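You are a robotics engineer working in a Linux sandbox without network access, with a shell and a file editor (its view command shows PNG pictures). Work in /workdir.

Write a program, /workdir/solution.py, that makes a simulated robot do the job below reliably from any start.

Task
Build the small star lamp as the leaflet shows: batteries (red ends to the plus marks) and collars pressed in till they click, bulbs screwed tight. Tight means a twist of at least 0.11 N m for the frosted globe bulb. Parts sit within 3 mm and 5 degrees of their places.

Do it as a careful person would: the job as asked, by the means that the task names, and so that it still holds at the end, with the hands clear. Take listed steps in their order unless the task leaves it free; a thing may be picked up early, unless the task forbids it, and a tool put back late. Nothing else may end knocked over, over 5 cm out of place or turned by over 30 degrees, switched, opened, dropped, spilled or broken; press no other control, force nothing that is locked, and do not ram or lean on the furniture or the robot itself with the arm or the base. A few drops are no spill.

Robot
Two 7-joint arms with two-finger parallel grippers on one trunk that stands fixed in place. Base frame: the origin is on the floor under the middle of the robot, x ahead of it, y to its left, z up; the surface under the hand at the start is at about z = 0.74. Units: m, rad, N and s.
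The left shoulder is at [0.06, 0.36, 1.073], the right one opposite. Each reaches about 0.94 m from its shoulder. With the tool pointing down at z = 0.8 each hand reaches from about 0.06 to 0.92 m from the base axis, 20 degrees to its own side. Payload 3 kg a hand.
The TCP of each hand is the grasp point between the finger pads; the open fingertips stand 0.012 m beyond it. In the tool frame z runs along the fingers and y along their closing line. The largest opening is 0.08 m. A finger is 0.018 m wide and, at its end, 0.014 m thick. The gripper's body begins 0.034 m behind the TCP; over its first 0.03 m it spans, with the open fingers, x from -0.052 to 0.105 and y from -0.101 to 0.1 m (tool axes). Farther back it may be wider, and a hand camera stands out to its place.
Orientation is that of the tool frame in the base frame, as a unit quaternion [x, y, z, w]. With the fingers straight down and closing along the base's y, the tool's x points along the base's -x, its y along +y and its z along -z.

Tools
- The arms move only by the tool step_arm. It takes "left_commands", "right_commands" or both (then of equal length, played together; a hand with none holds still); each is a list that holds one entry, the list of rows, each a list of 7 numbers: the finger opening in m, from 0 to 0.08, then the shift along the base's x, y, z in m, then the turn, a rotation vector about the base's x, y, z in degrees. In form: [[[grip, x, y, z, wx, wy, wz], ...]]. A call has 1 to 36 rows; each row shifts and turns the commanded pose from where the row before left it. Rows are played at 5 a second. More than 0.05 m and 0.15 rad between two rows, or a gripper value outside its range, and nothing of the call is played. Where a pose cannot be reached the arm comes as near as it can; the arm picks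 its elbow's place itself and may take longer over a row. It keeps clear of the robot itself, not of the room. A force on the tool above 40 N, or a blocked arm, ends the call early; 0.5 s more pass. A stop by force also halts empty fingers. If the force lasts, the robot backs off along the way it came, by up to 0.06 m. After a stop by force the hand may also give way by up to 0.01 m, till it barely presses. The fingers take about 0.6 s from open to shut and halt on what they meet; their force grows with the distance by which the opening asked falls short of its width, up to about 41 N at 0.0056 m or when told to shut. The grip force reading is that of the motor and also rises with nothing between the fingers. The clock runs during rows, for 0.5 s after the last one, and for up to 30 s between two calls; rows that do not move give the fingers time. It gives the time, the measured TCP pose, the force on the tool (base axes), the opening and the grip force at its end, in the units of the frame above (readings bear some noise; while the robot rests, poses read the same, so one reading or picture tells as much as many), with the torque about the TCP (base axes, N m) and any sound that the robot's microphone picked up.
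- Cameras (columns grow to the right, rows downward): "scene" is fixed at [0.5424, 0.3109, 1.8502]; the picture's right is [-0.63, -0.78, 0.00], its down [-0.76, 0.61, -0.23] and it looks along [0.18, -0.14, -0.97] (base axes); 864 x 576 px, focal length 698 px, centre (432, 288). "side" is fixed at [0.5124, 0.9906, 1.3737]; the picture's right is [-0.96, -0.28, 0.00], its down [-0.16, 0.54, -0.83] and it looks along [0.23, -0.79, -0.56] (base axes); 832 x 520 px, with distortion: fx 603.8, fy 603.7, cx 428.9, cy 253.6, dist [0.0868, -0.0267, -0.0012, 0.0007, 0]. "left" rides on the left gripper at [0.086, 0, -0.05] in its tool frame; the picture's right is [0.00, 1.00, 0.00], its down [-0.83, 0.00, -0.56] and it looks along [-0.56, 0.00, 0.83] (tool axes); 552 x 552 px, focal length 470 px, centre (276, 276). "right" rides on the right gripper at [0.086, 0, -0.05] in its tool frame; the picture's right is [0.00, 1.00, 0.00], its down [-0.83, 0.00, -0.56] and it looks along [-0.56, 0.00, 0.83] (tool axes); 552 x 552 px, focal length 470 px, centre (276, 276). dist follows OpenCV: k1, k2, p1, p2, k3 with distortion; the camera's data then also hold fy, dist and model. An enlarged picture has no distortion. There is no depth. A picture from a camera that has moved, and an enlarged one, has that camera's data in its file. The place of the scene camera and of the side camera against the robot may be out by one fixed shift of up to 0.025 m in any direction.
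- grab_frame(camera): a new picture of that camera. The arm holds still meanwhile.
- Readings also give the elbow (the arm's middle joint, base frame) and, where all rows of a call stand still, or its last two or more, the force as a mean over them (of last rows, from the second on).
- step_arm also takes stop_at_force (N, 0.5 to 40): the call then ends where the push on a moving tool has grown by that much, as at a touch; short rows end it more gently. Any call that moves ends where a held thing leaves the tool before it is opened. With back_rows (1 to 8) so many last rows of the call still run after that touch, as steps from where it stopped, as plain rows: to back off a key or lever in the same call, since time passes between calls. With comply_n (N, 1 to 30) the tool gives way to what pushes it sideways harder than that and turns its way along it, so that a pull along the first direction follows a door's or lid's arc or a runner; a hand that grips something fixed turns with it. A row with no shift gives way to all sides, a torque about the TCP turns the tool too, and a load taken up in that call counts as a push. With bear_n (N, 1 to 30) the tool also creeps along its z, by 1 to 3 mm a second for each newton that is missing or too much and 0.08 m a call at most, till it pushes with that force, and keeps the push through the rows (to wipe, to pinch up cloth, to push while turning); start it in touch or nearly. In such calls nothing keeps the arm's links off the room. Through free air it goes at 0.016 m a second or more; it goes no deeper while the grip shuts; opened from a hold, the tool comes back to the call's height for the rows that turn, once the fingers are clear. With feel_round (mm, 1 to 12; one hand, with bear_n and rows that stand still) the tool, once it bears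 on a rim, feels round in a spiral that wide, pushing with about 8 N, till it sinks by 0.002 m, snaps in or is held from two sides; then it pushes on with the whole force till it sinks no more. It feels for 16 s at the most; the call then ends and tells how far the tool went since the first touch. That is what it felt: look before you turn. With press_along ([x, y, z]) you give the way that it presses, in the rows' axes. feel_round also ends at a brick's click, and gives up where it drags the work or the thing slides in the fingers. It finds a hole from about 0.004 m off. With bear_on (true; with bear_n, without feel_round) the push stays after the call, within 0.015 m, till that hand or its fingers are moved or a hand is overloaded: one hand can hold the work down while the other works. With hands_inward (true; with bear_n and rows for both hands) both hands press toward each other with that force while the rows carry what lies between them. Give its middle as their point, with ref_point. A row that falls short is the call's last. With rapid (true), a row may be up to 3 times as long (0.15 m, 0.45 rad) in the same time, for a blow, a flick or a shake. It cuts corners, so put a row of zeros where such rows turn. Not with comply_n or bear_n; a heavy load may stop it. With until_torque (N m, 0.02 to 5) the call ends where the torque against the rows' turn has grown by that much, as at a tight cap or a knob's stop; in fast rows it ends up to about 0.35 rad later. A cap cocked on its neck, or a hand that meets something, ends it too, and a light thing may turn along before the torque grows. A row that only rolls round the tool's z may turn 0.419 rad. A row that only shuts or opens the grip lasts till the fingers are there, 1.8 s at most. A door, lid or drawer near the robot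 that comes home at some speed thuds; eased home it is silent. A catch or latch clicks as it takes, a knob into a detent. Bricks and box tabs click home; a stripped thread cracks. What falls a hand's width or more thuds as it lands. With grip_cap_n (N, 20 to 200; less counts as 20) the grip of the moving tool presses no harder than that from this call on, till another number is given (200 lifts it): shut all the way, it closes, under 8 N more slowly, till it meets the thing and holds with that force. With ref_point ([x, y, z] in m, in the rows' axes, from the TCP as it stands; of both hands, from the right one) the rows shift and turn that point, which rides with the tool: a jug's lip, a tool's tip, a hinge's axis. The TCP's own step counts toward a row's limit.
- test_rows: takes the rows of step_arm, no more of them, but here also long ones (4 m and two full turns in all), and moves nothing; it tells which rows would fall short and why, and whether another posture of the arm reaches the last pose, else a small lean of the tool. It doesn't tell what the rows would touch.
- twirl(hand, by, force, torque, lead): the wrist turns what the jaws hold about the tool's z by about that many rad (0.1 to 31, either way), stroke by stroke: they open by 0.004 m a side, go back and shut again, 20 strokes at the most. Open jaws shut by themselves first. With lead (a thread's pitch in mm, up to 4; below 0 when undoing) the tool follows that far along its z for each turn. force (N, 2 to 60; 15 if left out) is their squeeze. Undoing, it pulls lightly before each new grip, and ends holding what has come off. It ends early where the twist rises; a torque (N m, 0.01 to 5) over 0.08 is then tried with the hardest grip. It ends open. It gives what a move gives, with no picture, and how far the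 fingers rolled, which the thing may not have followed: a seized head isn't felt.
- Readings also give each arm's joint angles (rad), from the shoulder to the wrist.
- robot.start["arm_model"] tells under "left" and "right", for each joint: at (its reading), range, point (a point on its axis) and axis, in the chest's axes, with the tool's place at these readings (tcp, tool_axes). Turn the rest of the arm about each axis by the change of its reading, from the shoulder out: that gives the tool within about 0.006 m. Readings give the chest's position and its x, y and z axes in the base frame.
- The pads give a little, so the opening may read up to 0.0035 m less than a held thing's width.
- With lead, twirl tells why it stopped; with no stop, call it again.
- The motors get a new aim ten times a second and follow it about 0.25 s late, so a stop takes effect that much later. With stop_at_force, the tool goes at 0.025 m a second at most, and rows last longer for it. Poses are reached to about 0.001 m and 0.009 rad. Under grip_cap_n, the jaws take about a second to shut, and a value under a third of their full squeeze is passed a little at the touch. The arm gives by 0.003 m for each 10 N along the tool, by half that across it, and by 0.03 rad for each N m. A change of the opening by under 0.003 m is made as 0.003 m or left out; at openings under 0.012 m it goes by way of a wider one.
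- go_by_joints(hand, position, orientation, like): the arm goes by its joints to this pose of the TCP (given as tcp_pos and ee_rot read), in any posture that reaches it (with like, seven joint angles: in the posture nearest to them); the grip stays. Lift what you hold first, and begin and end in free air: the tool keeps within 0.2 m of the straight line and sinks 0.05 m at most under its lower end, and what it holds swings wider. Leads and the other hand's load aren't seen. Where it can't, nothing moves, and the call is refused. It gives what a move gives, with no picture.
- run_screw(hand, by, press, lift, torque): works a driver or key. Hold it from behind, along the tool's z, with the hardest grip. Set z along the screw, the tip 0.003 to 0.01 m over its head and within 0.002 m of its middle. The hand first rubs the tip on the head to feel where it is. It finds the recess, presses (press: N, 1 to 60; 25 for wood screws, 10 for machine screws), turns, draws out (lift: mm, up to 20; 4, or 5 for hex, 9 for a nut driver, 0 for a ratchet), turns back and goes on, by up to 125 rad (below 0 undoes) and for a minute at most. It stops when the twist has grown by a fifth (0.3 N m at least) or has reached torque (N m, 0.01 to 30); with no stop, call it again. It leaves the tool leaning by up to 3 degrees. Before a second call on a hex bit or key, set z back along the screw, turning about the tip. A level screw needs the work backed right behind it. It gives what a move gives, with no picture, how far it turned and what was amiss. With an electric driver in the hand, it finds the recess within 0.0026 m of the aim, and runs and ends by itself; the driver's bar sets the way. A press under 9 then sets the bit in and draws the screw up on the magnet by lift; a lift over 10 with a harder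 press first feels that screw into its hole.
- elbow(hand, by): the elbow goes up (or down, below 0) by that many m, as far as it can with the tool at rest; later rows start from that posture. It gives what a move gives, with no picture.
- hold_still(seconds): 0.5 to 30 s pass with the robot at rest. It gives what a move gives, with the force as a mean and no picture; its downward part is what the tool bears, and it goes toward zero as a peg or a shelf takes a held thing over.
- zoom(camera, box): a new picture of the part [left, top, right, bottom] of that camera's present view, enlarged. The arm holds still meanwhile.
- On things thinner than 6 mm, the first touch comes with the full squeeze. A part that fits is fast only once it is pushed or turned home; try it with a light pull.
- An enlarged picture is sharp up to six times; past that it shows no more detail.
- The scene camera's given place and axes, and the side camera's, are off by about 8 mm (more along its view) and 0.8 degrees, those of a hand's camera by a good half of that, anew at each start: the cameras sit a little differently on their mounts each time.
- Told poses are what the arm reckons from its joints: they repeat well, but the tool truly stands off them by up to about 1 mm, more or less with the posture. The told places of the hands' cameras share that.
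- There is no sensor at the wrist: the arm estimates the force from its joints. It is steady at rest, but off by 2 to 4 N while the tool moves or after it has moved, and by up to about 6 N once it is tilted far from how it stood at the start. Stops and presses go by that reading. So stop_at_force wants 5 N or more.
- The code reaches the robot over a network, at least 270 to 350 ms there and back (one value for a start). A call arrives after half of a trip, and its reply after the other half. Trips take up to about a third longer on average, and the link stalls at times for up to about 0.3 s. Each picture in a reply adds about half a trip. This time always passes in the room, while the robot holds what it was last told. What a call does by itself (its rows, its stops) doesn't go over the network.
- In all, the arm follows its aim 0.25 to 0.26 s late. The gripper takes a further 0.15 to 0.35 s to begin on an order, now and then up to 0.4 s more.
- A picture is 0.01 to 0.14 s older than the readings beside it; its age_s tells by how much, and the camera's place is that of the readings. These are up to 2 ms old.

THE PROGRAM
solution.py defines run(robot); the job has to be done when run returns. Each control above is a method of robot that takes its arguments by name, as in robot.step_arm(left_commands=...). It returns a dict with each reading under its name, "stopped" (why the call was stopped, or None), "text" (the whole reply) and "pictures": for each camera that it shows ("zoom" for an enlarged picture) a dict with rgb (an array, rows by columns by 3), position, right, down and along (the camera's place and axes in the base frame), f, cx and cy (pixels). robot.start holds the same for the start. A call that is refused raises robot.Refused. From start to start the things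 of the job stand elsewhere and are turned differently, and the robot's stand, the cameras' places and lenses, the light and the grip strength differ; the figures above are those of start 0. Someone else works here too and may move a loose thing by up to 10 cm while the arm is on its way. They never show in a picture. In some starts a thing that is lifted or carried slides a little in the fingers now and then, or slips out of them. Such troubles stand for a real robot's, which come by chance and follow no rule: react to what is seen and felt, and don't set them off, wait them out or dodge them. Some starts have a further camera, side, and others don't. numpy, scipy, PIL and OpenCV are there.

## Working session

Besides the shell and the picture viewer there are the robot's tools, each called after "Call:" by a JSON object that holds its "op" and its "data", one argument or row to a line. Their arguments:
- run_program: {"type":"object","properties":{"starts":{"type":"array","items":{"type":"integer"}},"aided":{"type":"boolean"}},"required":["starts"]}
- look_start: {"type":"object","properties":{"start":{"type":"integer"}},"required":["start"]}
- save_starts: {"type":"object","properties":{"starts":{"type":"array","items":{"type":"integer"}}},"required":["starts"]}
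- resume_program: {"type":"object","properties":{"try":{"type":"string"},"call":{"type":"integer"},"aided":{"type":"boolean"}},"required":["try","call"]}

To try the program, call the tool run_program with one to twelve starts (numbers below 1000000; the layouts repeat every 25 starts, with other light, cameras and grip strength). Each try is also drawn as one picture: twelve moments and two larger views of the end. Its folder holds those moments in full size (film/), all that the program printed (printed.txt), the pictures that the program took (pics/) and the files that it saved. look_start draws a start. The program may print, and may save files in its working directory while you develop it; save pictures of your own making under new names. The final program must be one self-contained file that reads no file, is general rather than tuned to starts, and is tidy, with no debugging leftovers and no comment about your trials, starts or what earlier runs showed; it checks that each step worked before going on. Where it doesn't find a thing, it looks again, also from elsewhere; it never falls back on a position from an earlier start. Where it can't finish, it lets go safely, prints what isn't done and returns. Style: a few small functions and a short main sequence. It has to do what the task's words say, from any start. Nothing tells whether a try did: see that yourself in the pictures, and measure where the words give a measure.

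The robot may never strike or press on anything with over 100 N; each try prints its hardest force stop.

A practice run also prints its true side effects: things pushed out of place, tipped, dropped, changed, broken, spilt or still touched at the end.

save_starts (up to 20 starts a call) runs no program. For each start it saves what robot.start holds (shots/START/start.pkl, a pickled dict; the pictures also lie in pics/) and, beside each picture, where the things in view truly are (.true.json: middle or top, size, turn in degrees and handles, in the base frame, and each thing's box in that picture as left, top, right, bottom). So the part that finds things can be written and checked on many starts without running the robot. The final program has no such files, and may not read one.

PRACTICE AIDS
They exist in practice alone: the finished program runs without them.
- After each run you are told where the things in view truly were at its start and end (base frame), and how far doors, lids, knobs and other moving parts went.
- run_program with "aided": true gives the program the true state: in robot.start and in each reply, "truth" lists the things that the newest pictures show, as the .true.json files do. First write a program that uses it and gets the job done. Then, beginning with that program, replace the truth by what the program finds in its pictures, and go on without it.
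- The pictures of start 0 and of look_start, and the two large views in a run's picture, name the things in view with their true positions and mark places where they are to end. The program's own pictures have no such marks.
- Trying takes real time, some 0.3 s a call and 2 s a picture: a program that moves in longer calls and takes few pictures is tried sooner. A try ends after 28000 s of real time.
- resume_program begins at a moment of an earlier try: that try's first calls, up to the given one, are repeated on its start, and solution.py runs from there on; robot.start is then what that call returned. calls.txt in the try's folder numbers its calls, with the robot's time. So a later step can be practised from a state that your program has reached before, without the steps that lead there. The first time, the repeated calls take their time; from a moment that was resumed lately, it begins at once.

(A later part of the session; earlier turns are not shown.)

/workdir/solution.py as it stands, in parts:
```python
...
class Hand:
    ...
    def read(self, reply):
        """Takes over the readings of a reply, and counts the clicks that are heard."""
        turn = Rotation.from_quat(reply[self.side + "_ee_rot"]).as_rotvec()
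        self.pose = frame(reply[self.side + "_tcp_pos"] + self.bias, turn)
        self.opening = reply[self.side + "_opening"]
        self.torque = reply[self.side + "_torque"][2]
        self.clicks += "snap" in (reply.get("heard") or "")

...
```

Call:
{"op": "run_program", "data": {
  "starts": [300,301,302,303,304,305,306,307,308,309,310,324]
}}

```text
start 300: the program ran to its end; ended at 713 s after 372 calls; force stops 0; side effects: none; picture: runs/045_start300/film.png
truly, at the start (base frame, m): black star pan middle [0.774, 0.147, 0.762], turned -96.0 degrees; copper star face middle [0.763, 0.485, 0.753], turned -68.0 degrees; blue battery middle [0.598, -0.039, 0.753], turned -92.0 degrees; blue battery middle [0.639, -0.041, 0.753], turned -91.0 degrees; brass collar middle [0.708, -0.045, 0.747], turned -114.0 degrees; brass collar middle [0.727, -0.098, 0.747], turned -84.0 degrees; brass collar middle [0.711, -0.206, 0.747], turned -89.0 degrees; brass collar middle [0.628, -0.132, 0.747], turned -114.0 degrees; brass collar middle [0.76, -0.269, 0.747], turned -68.0 degrees; frosted globe bulb middle [0.876, -0.069, 0.773], turned -89.0 degrees; frosted globe bulb middle [0.877, -0.137, 0.773], turned -89.0 degrees; frosted globe bulb middle [0.878, -0.205, 0.773], turned -89.0 degrees; frosted globe bulb middle [0.812, -0.104, 0.773], turned -89.0 degrees; frosted globe bulb middle [0.813, -0.172, 0.773], turned -89.0 degrees; battery rest middle [0.619, -0.04, 0.744], turned -92.0 degrees; gingerbread fence middle [0.699, -0.397, 0.77], turned -90.0 degrees
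truly, at the end (base frame, m): black star pan middle [0.676, 0.146, 0.762], turned -92.0 degrees; copper star face middle [0.674, 0.147, 0.779], turned -92.0 degrees; blue battery middle [0.648, 0.147, 0.756], turned -92.0 degrees; blue battery middle [0.677, 0.146, 0.756], turned -92.0 degrees; brass collar middle [0.601, 0.106, 0.777], turned -98.0 degrees; brass collar middle [0.683, 0.076, 0.777], turned -71.0 degrees; brass collar middle [0.688, 0.216, 0.777], turned -66.0 degrees; brass collar middle [0.605, 0.193, 0.777], turned -97.0 degrees; brass collar middle [0.737, 0.144, 0.777], turned -44.0 degrees; frosted globe bulb middle [0.601, 0.106, 0.797], turned -76.0 degrees; frosted globe bulb middle [0.605, 0.193, 0.797], turned -66.0 degrees; frosted globe bulb middle [0.683, 0.076, 0.797], turned -72.0 degrees; frosted globe bulb middle [0.688, 0.216, 0.797], turned -72.0 degrees; frosted globe bulb middle [0.737, 0.144, 0.797], turned -73.0 degrees; gingerbread man middle [0.699, -0.5, 0.785], turned -90.0 degrees; gingerbread fence middle [0.699, -0.397, 0.77], turned -90.0 degrees

start 301: the program ran to its end; ended at 685 s after 377 calls; force stops 0; side effects: none; picture: runs/045_start301/film.png
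truly, at the start (base frame, m): black star pan middle [0.786, 0.146, 0.762], turned -77.0 degrees; copper star face middle [0.807, 0.482, 0.753], turned -108.0 degrees; blue battery middle [0.63, -0.057, 0.753], turned -109.0 degrees; blue battery middle [0.669, -0.07, 0.753], turned -109.0 degrees; brass collar middle [0.736, -0.078, 0.747], turned -90.0 degrees; brass collar middle [0.719, -0.125, 0.747], turned -94.0 degrees; brass collar middle [0.707, -0.223, 0.747], turned -82.0 degrees; brass collar middle [0.662, -0.14, 0.747], turned -87.0 degrees; brass collar middle [0.606, -0.193, 0.747], turned -109.0 degrees; frosted globe bulb middle [0.869, -0.071, 0.773], turned -90.0 degrees; frosted globe bulb middle [0.869, -0.139, 0.773], turned -90.0 degrees; frosted globe bulb middle [0.869, -0.207, 0.773], turned -90.0 degrees; frosted globe bulb middle [0.805, -0.105, 0.773], turned -90.0 degrees; frosted globe bulb middle [0.805, -0.173, 0.773], turned -90.0 degrees; gingerbread fence middle [0.699, -0.397, 0.77], turned -90.0 degrees; battery rest middle [0.65, -0.063, 0.744], turned -109.0 degrees
truly, at the end (base frame, m): black star pan middle [0.677, 0.133, 0.762], turned -111.0 degrees; copper star face middle [0.664, 0.126, 0.779], turned 177.0 degrees; blue battery middle [0.651, 0.143, 0.756], turned -111.0 degrees; blue battery middle [0.678, 0.133, 0.756], turned -111.0 degrees; brass collar middle [0.593, 0.119, 0.777], turned -111.0 degrees; brass collar middle [0.625, 0.2, 0.777], turned -107.0 degrees; brass collar middle [0.734, 0.112, 0.777], turned -83.0 degrees; brass collar middle [0.661, 0.064, 0.777], turned -97.0 degrees; brass collar middle [0.711, 0.196, 0.777], turned -110.0 degrees; frosted globe bulb middle [0.593, 0.119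, 0.797], turned -96.0 degrees; frosted globe bulb middle [0.625, 0.2, 0.797], turned -85.0 degrees; frosted globe bulb middle [0.661, 0.064, 0.797], turned -92.0 degrees; frosted globe bulb middle [0.711, 0.196, 0.797], turned -92.0 degrees; frosted globe bulb middle [0.734, 0.112, 0.797], turned -93.0 degrees; gingerbread man middle [0.699, -0.5, 0.785], turned -90.0 degrees; gingerbread fence middle [0.699, -0.397, 0.77], turned -90.0 degrees

start 302: the program ran to its end; ended at 693 s after 372 calls; force stops 0; side effects: none; picture: runs/045_start302/film.png
truly, at the start (base frame, m): black star pan middle [0.711, 0.135, 0.762], turned -81.0 degrees; copper star face middle [0.784, 0.467, 0.753], turned -94.0 degrees; blue battery middle [0.613, -0.071, 0.753], turned -94.0 degrees; blue battery middle [0.654, -0.074, 0.753], turned -94.0 degrees; brass collar middle [0.716, -0.046, 0.747], turned -86.0 degrees; brass collar middle [0.746, -0.114, 0.747], turned -128.0 degrees; brass collar middle [0.704, -0.233, 0.747], turned -102.0 degrees; brass collar middle [0.597, -0.157, 0.747], turned -108.0 degrees; brass collar middle [0.726, -0.172, 0.747], turned -110.0 degrees; frosted globe bulb middle [0.892, -0.109, 0.773], turned -85.0 degrees; frosted globe bulb middle [0.897, -0.177, 0.773], turned -85.0 degrees; frosted globe bulb middle [0.903, -0.245, 0.773], turned -85.0 degrees; frosted globe bulb middle [0.831, -0.148, 0.773], turned -85.0 degrees; frosted globe bulb middle [0.836, -0.216, 0.773], turned -85.0 degrees; gingerbread fence middle [0.699, -0.397, 0.77], turned -90.0 degrees; battery rest middle [0.634, -0.072, 0.744], turned -94.0 degrees
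truly, at the end (base frame, m): black star pan middle [0.675, 0.142, 0.762], turned -102.0 degrees; copper star face middle [0.663, 0.133, 0.78], turned -173.0 degrees; blue battery middle [0.648, 0.147, 0.756], turned -101.0 degrees; blue battery middle [0.676, 0.142, 0.756], turned -101.0 degrees; brass collar middle [0.595, 0.114, 0.777], turned -95.0 degrees; brass collar middle [0.612, 0.199, 0.777], turned -125.0 degrees; brass collar middle [0.735, 0.13, 0.777], turned -92.0 degrees; brass collar middle [0.67, 0.071, 0.777], turned -117.0 degrees; brass collar middle [0.698, 0.209, 0.777], turned -99.0 degrees; frosted globe bulb middle [0.595, 0.114, 0.797], turned -79.0 degrees; frosted globe bulb middle [0.612, 0.199, 0.797], turned -69.0 degrees; frosted globe bulb middle [0.67, 0.071, 0.797], turned -75.0 degrees; frosted globe bulb middle [0.698, 0.209, 0.797], turned -74.0 degrees; frosted globe bulb middle [0.735, 0.13, 0.797], turned -77.0 degrees; gingerbread man middle [0.699, -0.5, 0.785], turned -90.0 degrees; gingerbread fence middle [0.699, -0.397, 0.77], turned -90.0 degrees

start 303: the program ran to its end; ended at 690 s after 373 calls; force stops 0; side effects: none; picture: runs/045_start303/film.png
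truly, at the start (base frame, m): black star pan middle [0.751, 0.132, 0.762], turned -91.0 degrees; copper star face middle [0.697, 0.434, 0.753], turned -90.0 degrees; blue battery middle [0.634, -0.071, 0.753], turned -82.0 degrees; blue battery middle [0.675, -0.065, 0.753], turned -82.0 degrees; brass collar middle [0.727, -0.038, 0.747], turned -80.0 degrees; brass collar middle [0.717, -0.136, 0.747], turned -89.0 degrees; brass collar middle [0.721, -0.207, 0.747], turned -97.0 degrees; brass collar middle [0.645, -0.137, 0.747], turned -78.0 degrees; brass collar middle [0.631, -0.198, 0.747], turned -93.0 degrees; frosted globe bulb middle [0.862, -0.074, 0.773], turned -91.0 degrees; frosted globe bulb middle [0.861, -0.142, 0.773], turned -91.0 degrees; frosted globe bulb middle [0.86, -0.21, 0.773], turned -91.0 degrees; frosted globe bulb middle [0.798, -0.107, 0.773], turned -91.0 degrees; frosted globe bulb middle [0.797, -0.175, 0.773], turned -91.0 degrees; battery rest middle [0.654, -0.068, 0.744], turned -82.0 degrees; gingerbread fence middle [0.699, -0.397, 0.77], turned -90.0 degrees
truly, at the end (base frame, m): black star pan middle [0.671, 0.133, 0.762], turned -114.0 degrees; copper star face middle [0.657, 0.127, 0.78], turned 174.0 degrees; blue battery middle [0.646, 0.145, 0.756], turned -115.0 degrees; blue battery middle [0.673, 0.133, 0.756], turned -115.0 degrees; brass collar middle [0.587, 0.124, 0.777], turned -94.0 degrees; brass collar middle [0.651, 0.065, 0.777], turned -100.0 degrees; brass collar middle [0.709, 0.193, 0.777], turned -96.0 degrees; brass collar middle [0.623, 0.203, 0.777], turned -82.0 degrees; brass collar middle [0.727, 0.108, 0.777], turned -101.0 degrees; frosted globe bulb middle [0.587, 0.124, 0.797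], turned -100.0 degrees; frosted globe bulb middle [0.623, 0.203, 0.797], turned -90.0 degrees; frosted globe bulb middle [0.651, 0.065, 0.797], turned -95.0 degrees; frosted globe bulb middle [0.709, 0.193, 0.797], turned -95.0 degrees; frosted globe bulb middle [0.727, 0.108, 0.797], turned -96.0 degrees; gingerbread man middle [0.699, -0.5, 0.785], turned -90.0 degrees; gingerbread fence middle [0.699, -0.397, 0.77], turned -90.0 degrees

start 304: the program ran to its end; ended at 814 s after 428 calls; force stops 0; side effects: none; picture: runs/045_start304/film.png
truly, at the start (base frame, m): black star pan middle [0.792, 0.129, 0.762], turned -92.0 degrees; copper star face middle [0.711, 0.479, 0.753], turned -85.0 degrees; blue battery middle [0.617, -0.067, 0.753], turned -87.0 degrees; blue battery middle [0.659, -0.065, 0.753], turned -87.0 degrees; brass collar middle [0.726, -0.063, 0.747], turned -92.0 degrees; brass collar middle [0.724, -0.129, 0.747], turned -58.0 degrees; brass collar middle [0.737, -0.214, 0.747], turned -105.0 degrees; brass collar middle [0.647, -0.148, 0.747], turned -86.0 degrees; brass collar middle [0.668, -0.198, 0.747], turned -82.0 degrees; frosted globe bulb middle [0.881, -0.093, 0.773], turned -89.0 degrees; frosted globe bulb middle [0.882, -0.161, 0.773], turned -89.0 degrees; frosted globe bulb middle [0.883, -0.229, 0.773], turned -89.0 degrees; frosted globe bulb middle [0.817, -0.128, 0.773], turned -89.0 degrees; frosted globe bulb middle [0.818, -0.196, 0.773], turned -89.0 degrees; gingerbread fence middle [0.699, -0.397, 0.77], turned -90.0 degrees; flat-topped fir biscuit middle [0.749, -0.402, 0.785], turned -90.0 degrees
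truly, at the end (base frame, m): black star pan middle [0.677, 0.132, 0.762], turned -104.0 degrees; copper star face middle [0.665, 0.124, 0.779], turned -176.0 degrees; blue battery middle [0.651, 0.139, 0.756], turned -104.0 degrees; blue battery middle [0.679, 0.132, 0.756], turned -104.0 degrees; brass collar middle [0.596, 0.108, 0.777], turned -94.0 degrees; brass collar middle [0.617, 0.192, 0.777], turned -54.0 degrees; brass collar middle [0.704, 0.198, 0.777], turned -92.0 degrees; brass collar middle [0.737, 0.118, 0.777], turned -89.0 degrees; brass collar middle [0.67, 0.062, 0.777], turned -55.0 degrees; frosted globe bulb middle [0.596, 0.108, 0.797], turned -86.0 degrees; frosted globe bulb middle [0.617, 0.192, 0.797], turned -76.0 degrees; frosted globe bulb middle [0.67, 0.062, 0.797], turned -83.0 degrees; frosted globe bulb middle [0.704, 0.198, 0.797], turned -82.0 degrees; frosted globe bulb middle [0.737, 0.118, 0.797], turned -83.0 degrees; gingerbread man middle [0.699, -0.5, 0.785], turned -90.0 degrees; gingerbread fence middle [0.699, -0.397, 0.77], turned -90.0 degrees
lay_face: the fingers missed the face

start 305: the program ran to its end; ended at 719 s after 375 calls; force stops 0; side effects: none; picture: runs/045_start305/film.png
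truly, at the start (base frame, m): black star pan middle [0.747, 0.162, 0.762], turned -90.0 degrees; copper star face middle [0.757, 0.477, 0.753], turned -88.0 degrees; blue battery middle [0.617, -0.033, 0.753], turned -94.0 degrees; blue battery middle [0.658, -0.035, 0.753], turned -93.0 degrees; brass collar middle [0.743, -0.028, 0.747], turned -75.0 degrees; brass collar middle [0.708, -0.129, 0.747], turned -86.0 degrees; brass collar middle [0.745, -0.18, 0.747], turned -87.0 degrees; brass collar middle [0.638, -0.122, 0.747], turned -55.0 degrees; brass collar middle [0.733, -0.25, 0.747], turned -59.0 degrees; frosted globe bulb middle [0.875, -0.068, 0.773], turned -72.0 degrees; frosted globe bulb middle [0.895, -0.133, 0.773], turned -72.0 degrees; frosted globe bulb middle [0.916, -0.198, 0.773], turned -72.0 degrees; frosted globe bulb middle [0.824, -0.12, 0.773], turned -72.0 degrees; frosted globe bulb middle [0.845, -0.185, 0.773], turned -72.0 degrees; battery rest middle [0.638, -0.033, 0.744], turned -93.0 degrees; gingerbread fence middle [0.699, -0.397, 0.77], turned -90.0 degrees
truly, at the end (base frame, m): black star pan middle [0.674, 0.144, 0.762], turned -93.0 degrees; copper star face middle [0.664, 0.133, 0.779], turned -165.0 degrees; blue battery middle [0.647, 0.146, 0.756], turned -93.0 degrees; blue battery middle [0.676, 0.144, 0.756], turned -93.0 degrees; brass collar middle [0.599, 0.105, 0.777], turned -67.0 degrees; brass collar middle [0.604, 0.192, 0.777], turned -68.0 degrees; brass collar middle [0.735, 0.141, 0.777], turned -73.0 degrees; brass collar middle [0.68, 0.073, 0.777], turned -47.0 degrees; brass collar middle [0.688, 0.214, 0.777], turned -34.0 degrees; frosted globe bulb middle [0.68, 0.073, 0.797],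 turned -65.0 degrees; frosted globe bulb middle [0.604, 0.192, 0.797], turned -50.0 degrees; frosted globe bulb middle [0.599, 0.105, 0.797], turned -51.0 degrees; frosted globe bulb middle [0.735, 0.141, 0.797], turned -61.0 degrees; frosted globe bulb middle [0.688, 0.214, 0.797], turned -50.0 degrees; gingerbread man middle [0.699, -0.5, 0.785], turned -90.0 degrees; gingerbread fence middle [0.699, -0.397, 0.77], turned -90.0 degrees

start 306: the program ran to its end; ended at 758 s after 400 calls; force stops 0; side effects: none; picture: runs/045_start306/film.png
truly, at the start (base frame, m): black star pan middle [0.787, 0.156, 0.762], turned -94.0 degrees; copper star face middle [0.764, 0.488, 0.753], turned -92.0 degrees; blue battery middle [0.593, -0.066, 0.753], turned -72.0 degrees; blue battery middle [0.632, -0.053, 0.753], turned -72.0 degrees; brass collar middle [0.689, -0.078, 0.747], turned -59.0 degrees; brass collar middle [0.733, -0.143, 0.747], turned -96.0 degrees; brass collar middle [0.713, -0.236, 0.747], turned -69.0 degrees; brass collar middle [0.633, -0.155, 0.747], turned -93.0 degrees; brass collar middle [0.637, -0.21, 0.747], turned -67.0 degrees; frosted globe bulb middle [0.87, -0.034, 0.773], turned -83.0 degrees; frosted globe bulb middle [0.878, -0.101, 0.773], turned -83.0 degrees; frosted globe bulb middle [0.887, -0.169, 0.773], turned -83.0 degrees; frosted globe bulb middle [0.811, -0.076, 0.773], turned -83.0 degrees; frosted globe bulb middle [0.819, -0.143, 0.773], turned -83.0 degrees; gingerbread fence middle [0.699, -0.397, 0.77], turned -90.0 degrees; flat-topped fir biscuit middle [0.749, -0.402, 0.785], turned -90.0 degrees
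truly, at the end (base frame, m): black star pan middle [0.674, 0.134, 0.762], turned -103.0 degrees; copper star face middle [0.672, 0.134, 0.779], turned -103.0 degrees; blue battery middle [0.647, 0.14, 0.756], turned -103.0 degrees; blue battery middle [0.675, 0.134, 0.756], turned -103.0 degrees; brass collar middle [0.593, 0.107, 0.777], turned -56.0 degrees; brass collar middle [0.668, 0.063, 0.777], turned -96.0 degrees; brass collar middle [0.699, 0.2, 0.777], turned -54.0 degrees; brass collar middle [0.613, 0.192, 0.777], turned -105.0 degrees; brass collar middle [0.734, 0.12, 0.777], turned -59.0 degrees; frosted globe bulb middle [0.593, 0.107, 0.797], turned -81.0 degrees; frosted globe bulb middle [0.613, 0.192, 0.797], turned -72.0 degrees; frosted globe bulb middle [0.668, 0.063, 0.797], turned -78.0 degrees; frosted globe bulb middle [0.699, 0.2, 0.797], turned -78.0 degrees; frosted globe bulb middle [0.734, 0.12, 0.797], turned -79.0 degrees; gingerbread man middle [0.699, -0.5, 0.785], turned -90.0 degrees; gingerbread fence middle [0.699, -0.397, 0.77], turned -90.0 degrees
fit_collar: the fingers missed the collar

start 307: the program ran to its end; ended at 709 s after 376 calls; force stops 0; side effects: none; picture: runs/045_start307/film.png
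truly, at the start (base frame, m): black star pan middle [0.734, 0.158, 0.762], turned -86.0 degrees; copper star face middle [0.782, 0.459, 0.753], turned -96.0 degrees; blue battery middle [0.59, -0.063, 0.753], turned -76.0 degrees; blue battery middle [0.63, -0.052, 0.753], turned -75.0 degrees; brass collar middle [0.688, -0.039, 0.747], turned -85.0 degrees; brass collar middle [0.718, -0.135, 0.747], turned -97.0 degrees; brass collar middle [0.706, -0.247, 0.747], turned -85.0 degrees; brass collar middle [0.626, -0.135, 0.747], turned -68.0 degrees; brass collar middle [0.634, -0.245, 0.747], turned -65.0 degrees; frosted globe bulb middle [0.865, -0.089, 0.773], turned -88.0 degrees; frosted globe bulb middle [0.868, -0.157, 0.773], turned -88.0 degrees; frosted globe bulb middle [0.871, -0.225, 0.773], turned -88.0 degrees; frosted globe bulb middle [0.803, -0.126, 0.773], turned -88.0 degrees; frosted globe bulb middle [0.805, -0.194, 0.773], turned -88.0 degrees; battery rest middle [0.61, -0.057, 0.744], turned -76.0 degrees; gingerbread fence middle [0.699, -0.397, 0.77], turned -90.0 degrees
truly, at the end (base frame, m): black star pan middle [0.669, 0.144, 0.762], turned -99.0 degrees; copper star face middle [0.658, 0.133, 0.779], turned -171.0 degrees; blue battery middle [0.642, 0.148, 0.756], turned -99.0 degrees; blue battery middle [0.67, 0.143, 0.756], turned -98.0 degrees; brass collar middle [0.59, 0.112, 0.777], turned -85.0 degrees; brass collar middle [0.604, 0.198, 0.777], turned -84.0 degrees; brass collar middle [0.689, 0.212, 0.777], turned -66.0 degrees; brass collar middle [0.668, 0.073, 0.777], turned -68.0 degrees; brass collar middle [0.729, 0.134, 0.777], turned -53.0 degrees; frosted globe bulb middle [0.59, 0.112, 0.797], turned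 -79.0 degrees; frosted globe bulb middle [0.604, 0.198, 0.797], turned -70.0 degrees; frosted globe bulb middle [0.668, 0.073, 0.797], turned -76.0 degrees; frosted globe bulb middle [0.689, 0.212, 0.797], turned -76.0 degrees; frosted globe bulb middle [0.729, 0.134, 0.797], turned -76.0 degrees; gingerbread man middle [0.699, -0.5, 0.785], turned -90.0 degrees; gingerbread fence middle [0.699, -0.397, 0.77], turned -90.0 degrees

start 308: the program ran to its end; ended at 704 s after 372 calls; force stops 0; side effects: none; picture: runs/045_start308/film.png
truly, at the start (base frame, m): black star pan middle [0.72, 0.132, 0.762], turned -89.0 degrees; copper star face middle [0.764, 0.486, 0.753], turned -120.0 degrees; blue battery middle [0.623, -0.058, 0.753], turned -92.0 degrees; blue battery middle [0.664, -0.059, 0.753], turned -91.0 degrees; brass collar middle [0.724, -0.08, 0.747], turned -80.0 degrees; brass collar middle [0.744, -0.141, 0.747], turned -87.0 degrees; brass collar middle [0.758, -0.225, 0.747], turned -88.0 degrees; brass collar middle [0.64, -0.15, 0.747], turned -118.0 degrees; brass collar middle [0.696, -0.248, 0.747], turned -102.0 degrees; frosted globe bulb middle [0.884, -0.097, 0.773], turned -81.0 degrees; frosted globe bulb middle [0.894, -0.164, 0.773], turned -81.0 degrees; frosted globe bulb middle [0.904, -0.232, 0.773], turned -81.0 degrees; frosted globe bulb middle [0.825, -0.14, 0.773], turned -81.0 degrees; frosted globe bulb middle [0.835, -0.207, 0.773], turned -81.0 degrees; gingerbread fence middle [0.699, -0.397, 0.77], turned -90.0 degrees; flat-topped fir biscuit middle [0.749, -0.402, 0.785], turned -90.0 degrees
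truly, at the end (base frame, m): black star pan middle [0.665, 0.139, 0.762], turned -110.0 degrees; copper star face middle [0.652, 0.132, 0.779], turned 179.0 degrees; blue battery middle [0.64, 0.148, 0.756], turned -110.0 degrees; blue battery middle [0.667, 0.139, 0.756], turned -110.0 degrees; brass collar middle [0.582, 0.123, 0.777], turned -86.0 degrees; brass collar middle [0.651, 0.07, 0.777], turned -92.0 degrees; brass collar middle [0.723, 0.119, 0.777], turned -89.0 degrees; brass collar middle [0.611, 0.205, 0.777], turned -116.0 degrees; brass collar middle [0.698, 0.202, 0.777], turned -94.0 degrees; frosted globe bulb middle [0.582, 0.123, 0.797], turned -85.0 degrees; frosted globe bulb middle [0.611, 0.205, 0.797], turned -75.0 degrees; frosted globe bulb middle [0.651, 0.07, 0.797], turned -81.0 degrees; frosted globe bulb middle [0.698, 0.202, 0.797], turned -81.0 degrees; frosted globe bulb middle [0.723, 0.119, 0.797], turned -81.0 degrees; gingerbread man middle [0.699, -0.5, 0.785], turned -90.0 degrees; gingerbread fence middle [0.699, -0.397, 0.77], turned -90.0 degrees

start 309: the program ran to its end; ended at 792 s after 410 calls; force stops 0; side effects: none; picture: runs/045_start309/film.png
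truly, at the start (base frame, m): black star pan middle [0.78, 0.143, 0.762], turned -85.0 degrees; copper star face middle [0.719, 0.462, 0.753], turned -86.0 degrees; blue battery middle [0.617, -0.054, 0.753], turned -93.0 degrees; blue battery middle [0.658, -0.056, 0.753], turned -93.0 degrees; brass collar middle [0.724, -0.059, 0.747], turned -72.0 degrees; brass collar middle [0.712, -0.125, 0.747], turned -102.0 degrees; brass collar middle [0.707, -0.218, 0.747], turned -87.0 degrees; brass collar middle [0.635, -0.125, 0.747], turned -93.0 degrees; brass collar middle [0.638, -0.197, 0.747], turned -71.0 degrees; frosted globe bulb middle [0.867, -0.067, 0.773], turned -84.0 degrees; frosted globe bulb middle [0.874, -0.134, 0.773], turned -84.0 degrees; frosted globe bulb middle [0.882, -0.202, 0.773], turned -84.0 degrees; frosted globe bulb middle [0.807, -0.107, 0.773], turned -84.0 degrees; frosted globe bulb middle [0.814, -0.175, 0.773], turned -84.0 degrees; gingerbread fence middle [0.699, -0.397, 0.77], turned -90.0 degrees; flat-topped fir biscuit middle [0.749, -0.402, 0.785], turned -90.0 degrees
truly, at the end (base frame, m): black star pan middle [0.67, 0.149, 0.762], turned -103.0 degrees; copper star face middle [0.658, 0.14, 0.78], turned -175.0 degrees; blue battery middle [0.643, 0.155, 0.756], turned -103.0 degrees; blue battery middle [0.671, 0.149, 0.756], turned -103.0 degrees; brass collar middle [0.589, 0.123, 0.777], turned -89.0 degrees; brass collar middle [0.608, 0.208, 0.777], turned -111.0 degrees; brass collar middle [0.664, 0.078, 0.777], turned -86.0 degrees; brass collar middle [0.695, 0.216, 0.777], turned -86.0 degrees; brass collar middle [0.729, 0.136, 0.777], turned -65.0 degrees; frosted globe bulb middle [0.589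, 0.123, 0.797], turned -81.0 degrees; frosted globe bulb middle [0.608, 0.208, 0.797], turned -72.0 degrees; frosted globe bulb middle [0.664, 0.078, 0.797], turned -78.0 degrees; frosted globe bulb middle [0.695, 0.216, 0.797], turned -77.0 degrees; frosted globe bulb middle [0.729, 0.136, 0.797], turned -79.0 degrees; gingerbread man middle [0.699, -0.5, 0.785], turned -90.0 degrees; gingerbread fence middle [0.699, -0.397, 0.77], turned -90.0 degrees
fit_collar: the fingers missed the collar

start 310: the program ran to its end; ended at 699 s after 377 calls; force stops 0; side effects: none; picture: runs/045_start310/film.png
truly, at the start (base frame, m): black star pan middle [0.724, 0.132, 0.762], turned -93.0 degrees; copper star face middle [0.774, 0.464, 0.753], turned -102.0 degrees; blue battery middle [0.605, -0.051, 0.753], turned -98.0 degrees; blue battery middle [0.646, -0.056, 0.753], turned -97.0 degrees; brass collar middle [0.706, -0.045, 0.747], turned -89.0 degrees; brass collar middle [0.721, -0.1, 0.747], turned -86.0 degrees; brass collar middle [0.725, -0.153, 0.747], turned -111.0 degrees; brass collar middle [0.611, -0.142, 0.747], turned -52.0 degrees; brass collar middle [0.707, -0.237, 0.747], turned -69.0 degrees; frosted globe bulb middle [0.863, -0.058, 0.773], turned -83.0 degrees; frosted globe bulb middle [0.872, -0.125, 0.773], turned -83.0 degrees; frosted globe bulb middle [0.88, -0.193, 0.773], turned -83.0 degrees; frosted globe bulb middle [0.804, -0.099, 0.773], turned -83.0 degrees; frosted globe bulb middle [0.812, -0.167, 0.773], turned -83.0 degrees; gingerbread fence middle [0.699, -0.397, 0.77], turned -90.0 degrees; flat-topped fir biscuit middle [0.749, -0.402, 0.785], turned -90.0 degrees
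truly, at the end (base frame, m): black star pan middle [0.67, 0.143, 0.762], turned -96.0 degrees; copper star face middle [0.659, 0.132, 0.779], turned -168.0 degrees; blue battery middle [0.643, 0.145, 0.756], turned -96.0 degrees; blue battery middle [0.672, 0.142, 0.756], turned -96.0 degrees; brass collar middle [0.593, 0.107, 0.777], turned -79.0 degrees; brass collar middle [0.673, 0.072, 0.777], turned -98.0 degrees; brass collar middle [0.731, 0.136, 0.777], turned -101.0 degrees; brass collar middle [0.602, 0.193, 0.777], turned -33.0 degrees; brass collar middle [0.687, 0.212, 0.777], turned -42.0 degrees; frosted globe bulb middle [0.593, 0.107, 0.797], turned -74.0 degrees; frosted globe bulb middle [0.602, 0.193, 0.797], turned -64.0 degrees; frosted globe bulb middle [0.673, 0.072, 0.797], turned -72.0 degrees; frosted globe bulb middle [0.687, 0.212, 0.797], turned -69.0 degrees; frosted globe bulb middle [0.731, 0.136, 0.797], turned -71.0 degrees; gingerbread man middle [0.699, -0.5, 0.785], turned -90.0 degrees; gingerbread fence middle [0.699, -0.397, 0.77], turned -90.0 degrees

start 324: the program ran to its end; ended at 743 s after 410 calls; force stops 0; side effects: none; picture: runs/045_start324/film.png
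truly, at the start (base frame, m): black star pan middle [0.721, 0.148, 0.762], turned -97.0 degrees; copper star face middle [0.733, 0.472, 0.753], turned -90.0 degrees; blue battery middle [0.587, -0.05, 0.753], turned -84.0 degrees; blue battery middle [0.628, -0.046, 0.753], turned -84.0 degrees; brass collar middle [0.723, -0.061, 0.747], turned -78.0 degrees; brass collar middle [0.746, -0.127, 0.747], turned -85.0 degrees; brass collar middle [0.729, -0.187, 0.747], turned -94.0 degrees; brass collar middle [0.623, -0.133, 0.747], turned -69.0 degrees; brass collar middle [0.635, -0.248, 0.747], turned -88.0 degrees; frosted globe bulb middle [0.888, -0.107, 0.773], turned -90.0 degrees; frosted globe bulb middle [0.888, -0.175, 0.773], turned -90.0 degrees; frosted globe bulb middle [0.888, -0.243, 0.773], turned -90.0 degrees; frosted globe bulb middle [0.824, -0.141, 0.773], turned -90.0 degrees; frosted globe bulb middle [0.824, -0.209, 0.773], turned -90.0 degrees; battery rest middle [0.608, -0.048, 0.744], turned -84.0 degrees; gingerbread fence middle [0.699, -0.397, 0.77], turned -90.0 degrees
truly, at the end (base frame, m): black star pan middle [0.673, 0.142, 0.762], turned -97.0 degrees; copper star face middle [0.672, 0.142, 0.779], turned -97.0 degrees; blue battery middle [0.646, 0.146, 0.756], turned -97.0 degrees; blue battery middle [0.675, 0.142, 0.756], turned -96.0 degrees; brass collar middle [0.596, 0.108, 0.777], turned -63.0 degrees; brass collar middle [0.734, 0.135, 0.777], turned -78.0 degrees; brass collar middle [0.607, 0.194, 0.777], turned -65.0 degrees; brass collar middle [0.675, 0.071, 0.777], turned -58.0 degrees; brass collar middle [0.692, 0.211, 0.777], turned -68.0 degrees; frosted globe bulb middle [0.596, 0.108, 0.797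], turned -78.0 degrees; frosted globe bulb middle [0.607, 0.194, 0.797], turned -68.0 degrees; frosted globe bulb middle [0.675, 0.071, 0.797], turned -75.0 degrees; frosted globe bulb middle [0.692, 0.211, 0.797], turned -74.0 degrees; frosted globe bulb middle [0.734, 0.135, 0.797], turned -76.0 degrees; gingerbread man middle [0.699, -0.5, 0.785], turned -90.0 degrees; gingerbread fence middle [0.699, -0.397, 0.77], turned -90.0 degrees
fit_collar: the collar is no longer where it was
```

```bash
cd /workdir; python3 - <<'E'
import re,glob,numpy as np
free,last=[],[]
for f in glob.glob('runs/033_*/log.txt'):
    for part in open(f).read().split('== tighten_bulb')[1:]:
        t=[(float(a),float(b)) for a,b in re.findall(r'twist (\d+) tq (-?[\d.]+)',part)]
        small=[b for a,b in t if a==8]
        if len(small)>3: free.append(np.median(small[:-2])); last.append(max(small[-2:]))
free,last=np.array(free),np.array(last); d=last-free
print(len(d),'bulbs; twist reading at the end minus reading while turning freely: min %.2f, 10%% %.2f, median %.2f N m'%(d.min(),np.percentile(d,10),np.median(d)))
import cv2
ims=[cv2.imread(sorted(glob.glob(f'runs/045_start{s}/film/*.png'))[-1]) for s in (304,306,324)]
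cv2.imwrite('view/v.png',np.hstack([cv2.resize(i,(520,int(520*i.shape[0]/i.shape[1]))) for i in ims]) if len({i.shape for i in ims})==1 else ims[0])
E
md5sum solution.py
```

```text
8a2ccb275b770b0d53dca7075581f3f4  solution.pyTraceback (most recent call last):
  File "<stdin>", line 9, in <module>
    return umr_minimum(a, axis, None, out, keepdims, initial, where)
ValueError: zero-size array to reduction operation minimum which has no identity
```

```bash
cd /workdir; md5sum solution.py dev/final_v9.py; wc -l solution.py; ls runs | tail -15; ls runs/045_start304
```

```text
8a2ccb275b770b0d53dca7075581f3f4  solution.py
8a2ccb275b770b0d53dca7075581f3f4  dev/final_v9.py
1418 solution.py
044_start41
044_start5
044_start7
045_start300
045_start301
045_start302
045_start303
045_start304
045_start305
045_start306
045_start307
045_start308
045_start309
045_start310
045_start324
calls.txt
film
film.png
pics
printed.txt
solution.py
```

View /workdir/runs/045_start304/film.png

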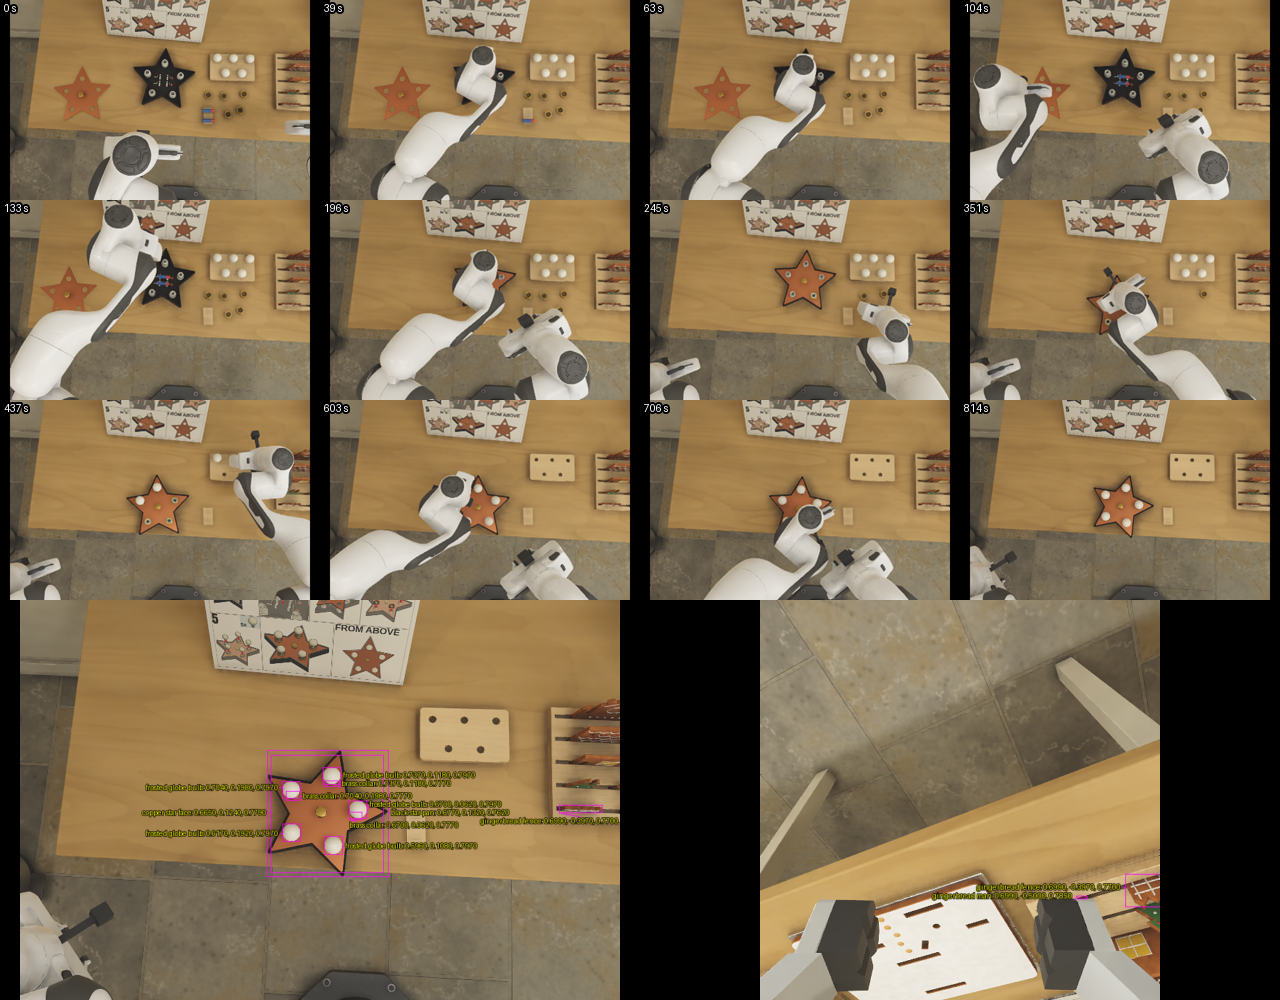

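```bash
cd /workdir; for s in 300 301 302 303 304 305 306 307 308 309 310 324; do echo "== $s"; cat runs/045_start$s/printed.txt | head -10; tail -1 runs/045_start$s/calls.txt | cut -c1-160; done; grep -n "#" solution.py | head -60
```

```text
== 300
372 713.0 s step_arm
== 301
377 684.8 s step_arm
== 302
372 693.1 s step_arm
== 303
373 690.1 s step_arm
== 304
lay_face: the fingers missed the face
428 814.1 s step_arm
== 305
375 718.4 s step_arm
== 306
fit_collar: the fingers missed the collar
400 758.2 s step_arm
== 307
376 708.8 s step_arm
== 308
372 704.1 s step_arm
== 309
fit_collar: the fingers missed the collar
410 791.7 s step_arm
== 310
377 699.2 s step_arm
== 324
fit_collar: the collar is no longer where it was
410 742.8 s step_arm
24:# ---------------------------------------------------------------- poses, as 4 x 4 matrices
69:# ---------------------------------------------------------------- pictures
175:# ---------------------------------------------------------------- shapes
176:# A shape gives the edges seen from an eye, one row for each sample: point, outward direction,
177:# tangent, and the blend of View.shades that drops on crossing the edge outward.
182:# The lamp's measures. Its frame lies on the table under the pan's middle, x toward one of its points.
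302:    rests: tuple  # heights over the table at which its origin may lie
303:    heights: tuple  # two heights over its origin between which its patches show
304:    patches: list  # the mask and the outline of each coloured patch
305:    yaws: object = (0,)  # turns in which to look for it
306:    shape: object = None  # its edges, if it is to be measured finely
320:# ---------------------------------------------------------------- finding and measuring things
413:# ---------------------------------------------------------------- the hands
590:# ---------------------------------------------------------------- keeping track of the work
601:        self.spare = {}  # the poses of loose parts, by kind
602:        self.last_seen = {}  # where each kind of thing last showed, by name
603:        self.fitted = []  # the places on the lamp where parts have gone in
604:        self.bulbs = {}  # "loose" or "turned", for each socket that holds a bulb
605:        self.groped = []  # the grips that have been tried on fallen parts
695:# The headings (degrees) and distances from which each hand looks at the lamp to calibrate its camera.
745:# ---------------------------------------------------------------- taking a part and setting it on the lamp
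747:# The grip's height over the part's origin; the jaws when coming, holding and letting go; and the part's height
748:# over its seat when lined up, when lowered, and at the most when it has found its way in.
922:# ---------------------------------------------------------------- parts that have fallen
929:# The ways in which a fallen part may lie, each with its grips: the heading from the part's x axis in degrees,
930:# the part's width there, and how far along the pads it may be taken, in mm.
936:# For each kind of part: the hand that fetches it, where that hand likes to lay it, and the room it needs there.
942:TIPPING = 150 * DEG  # the heading at which the right wrist has room to pitch a collar over
1072:# ---------------------------------------------------------------- the leaflet's steps
1358:# ---------------------------------------------------------------- the job
```

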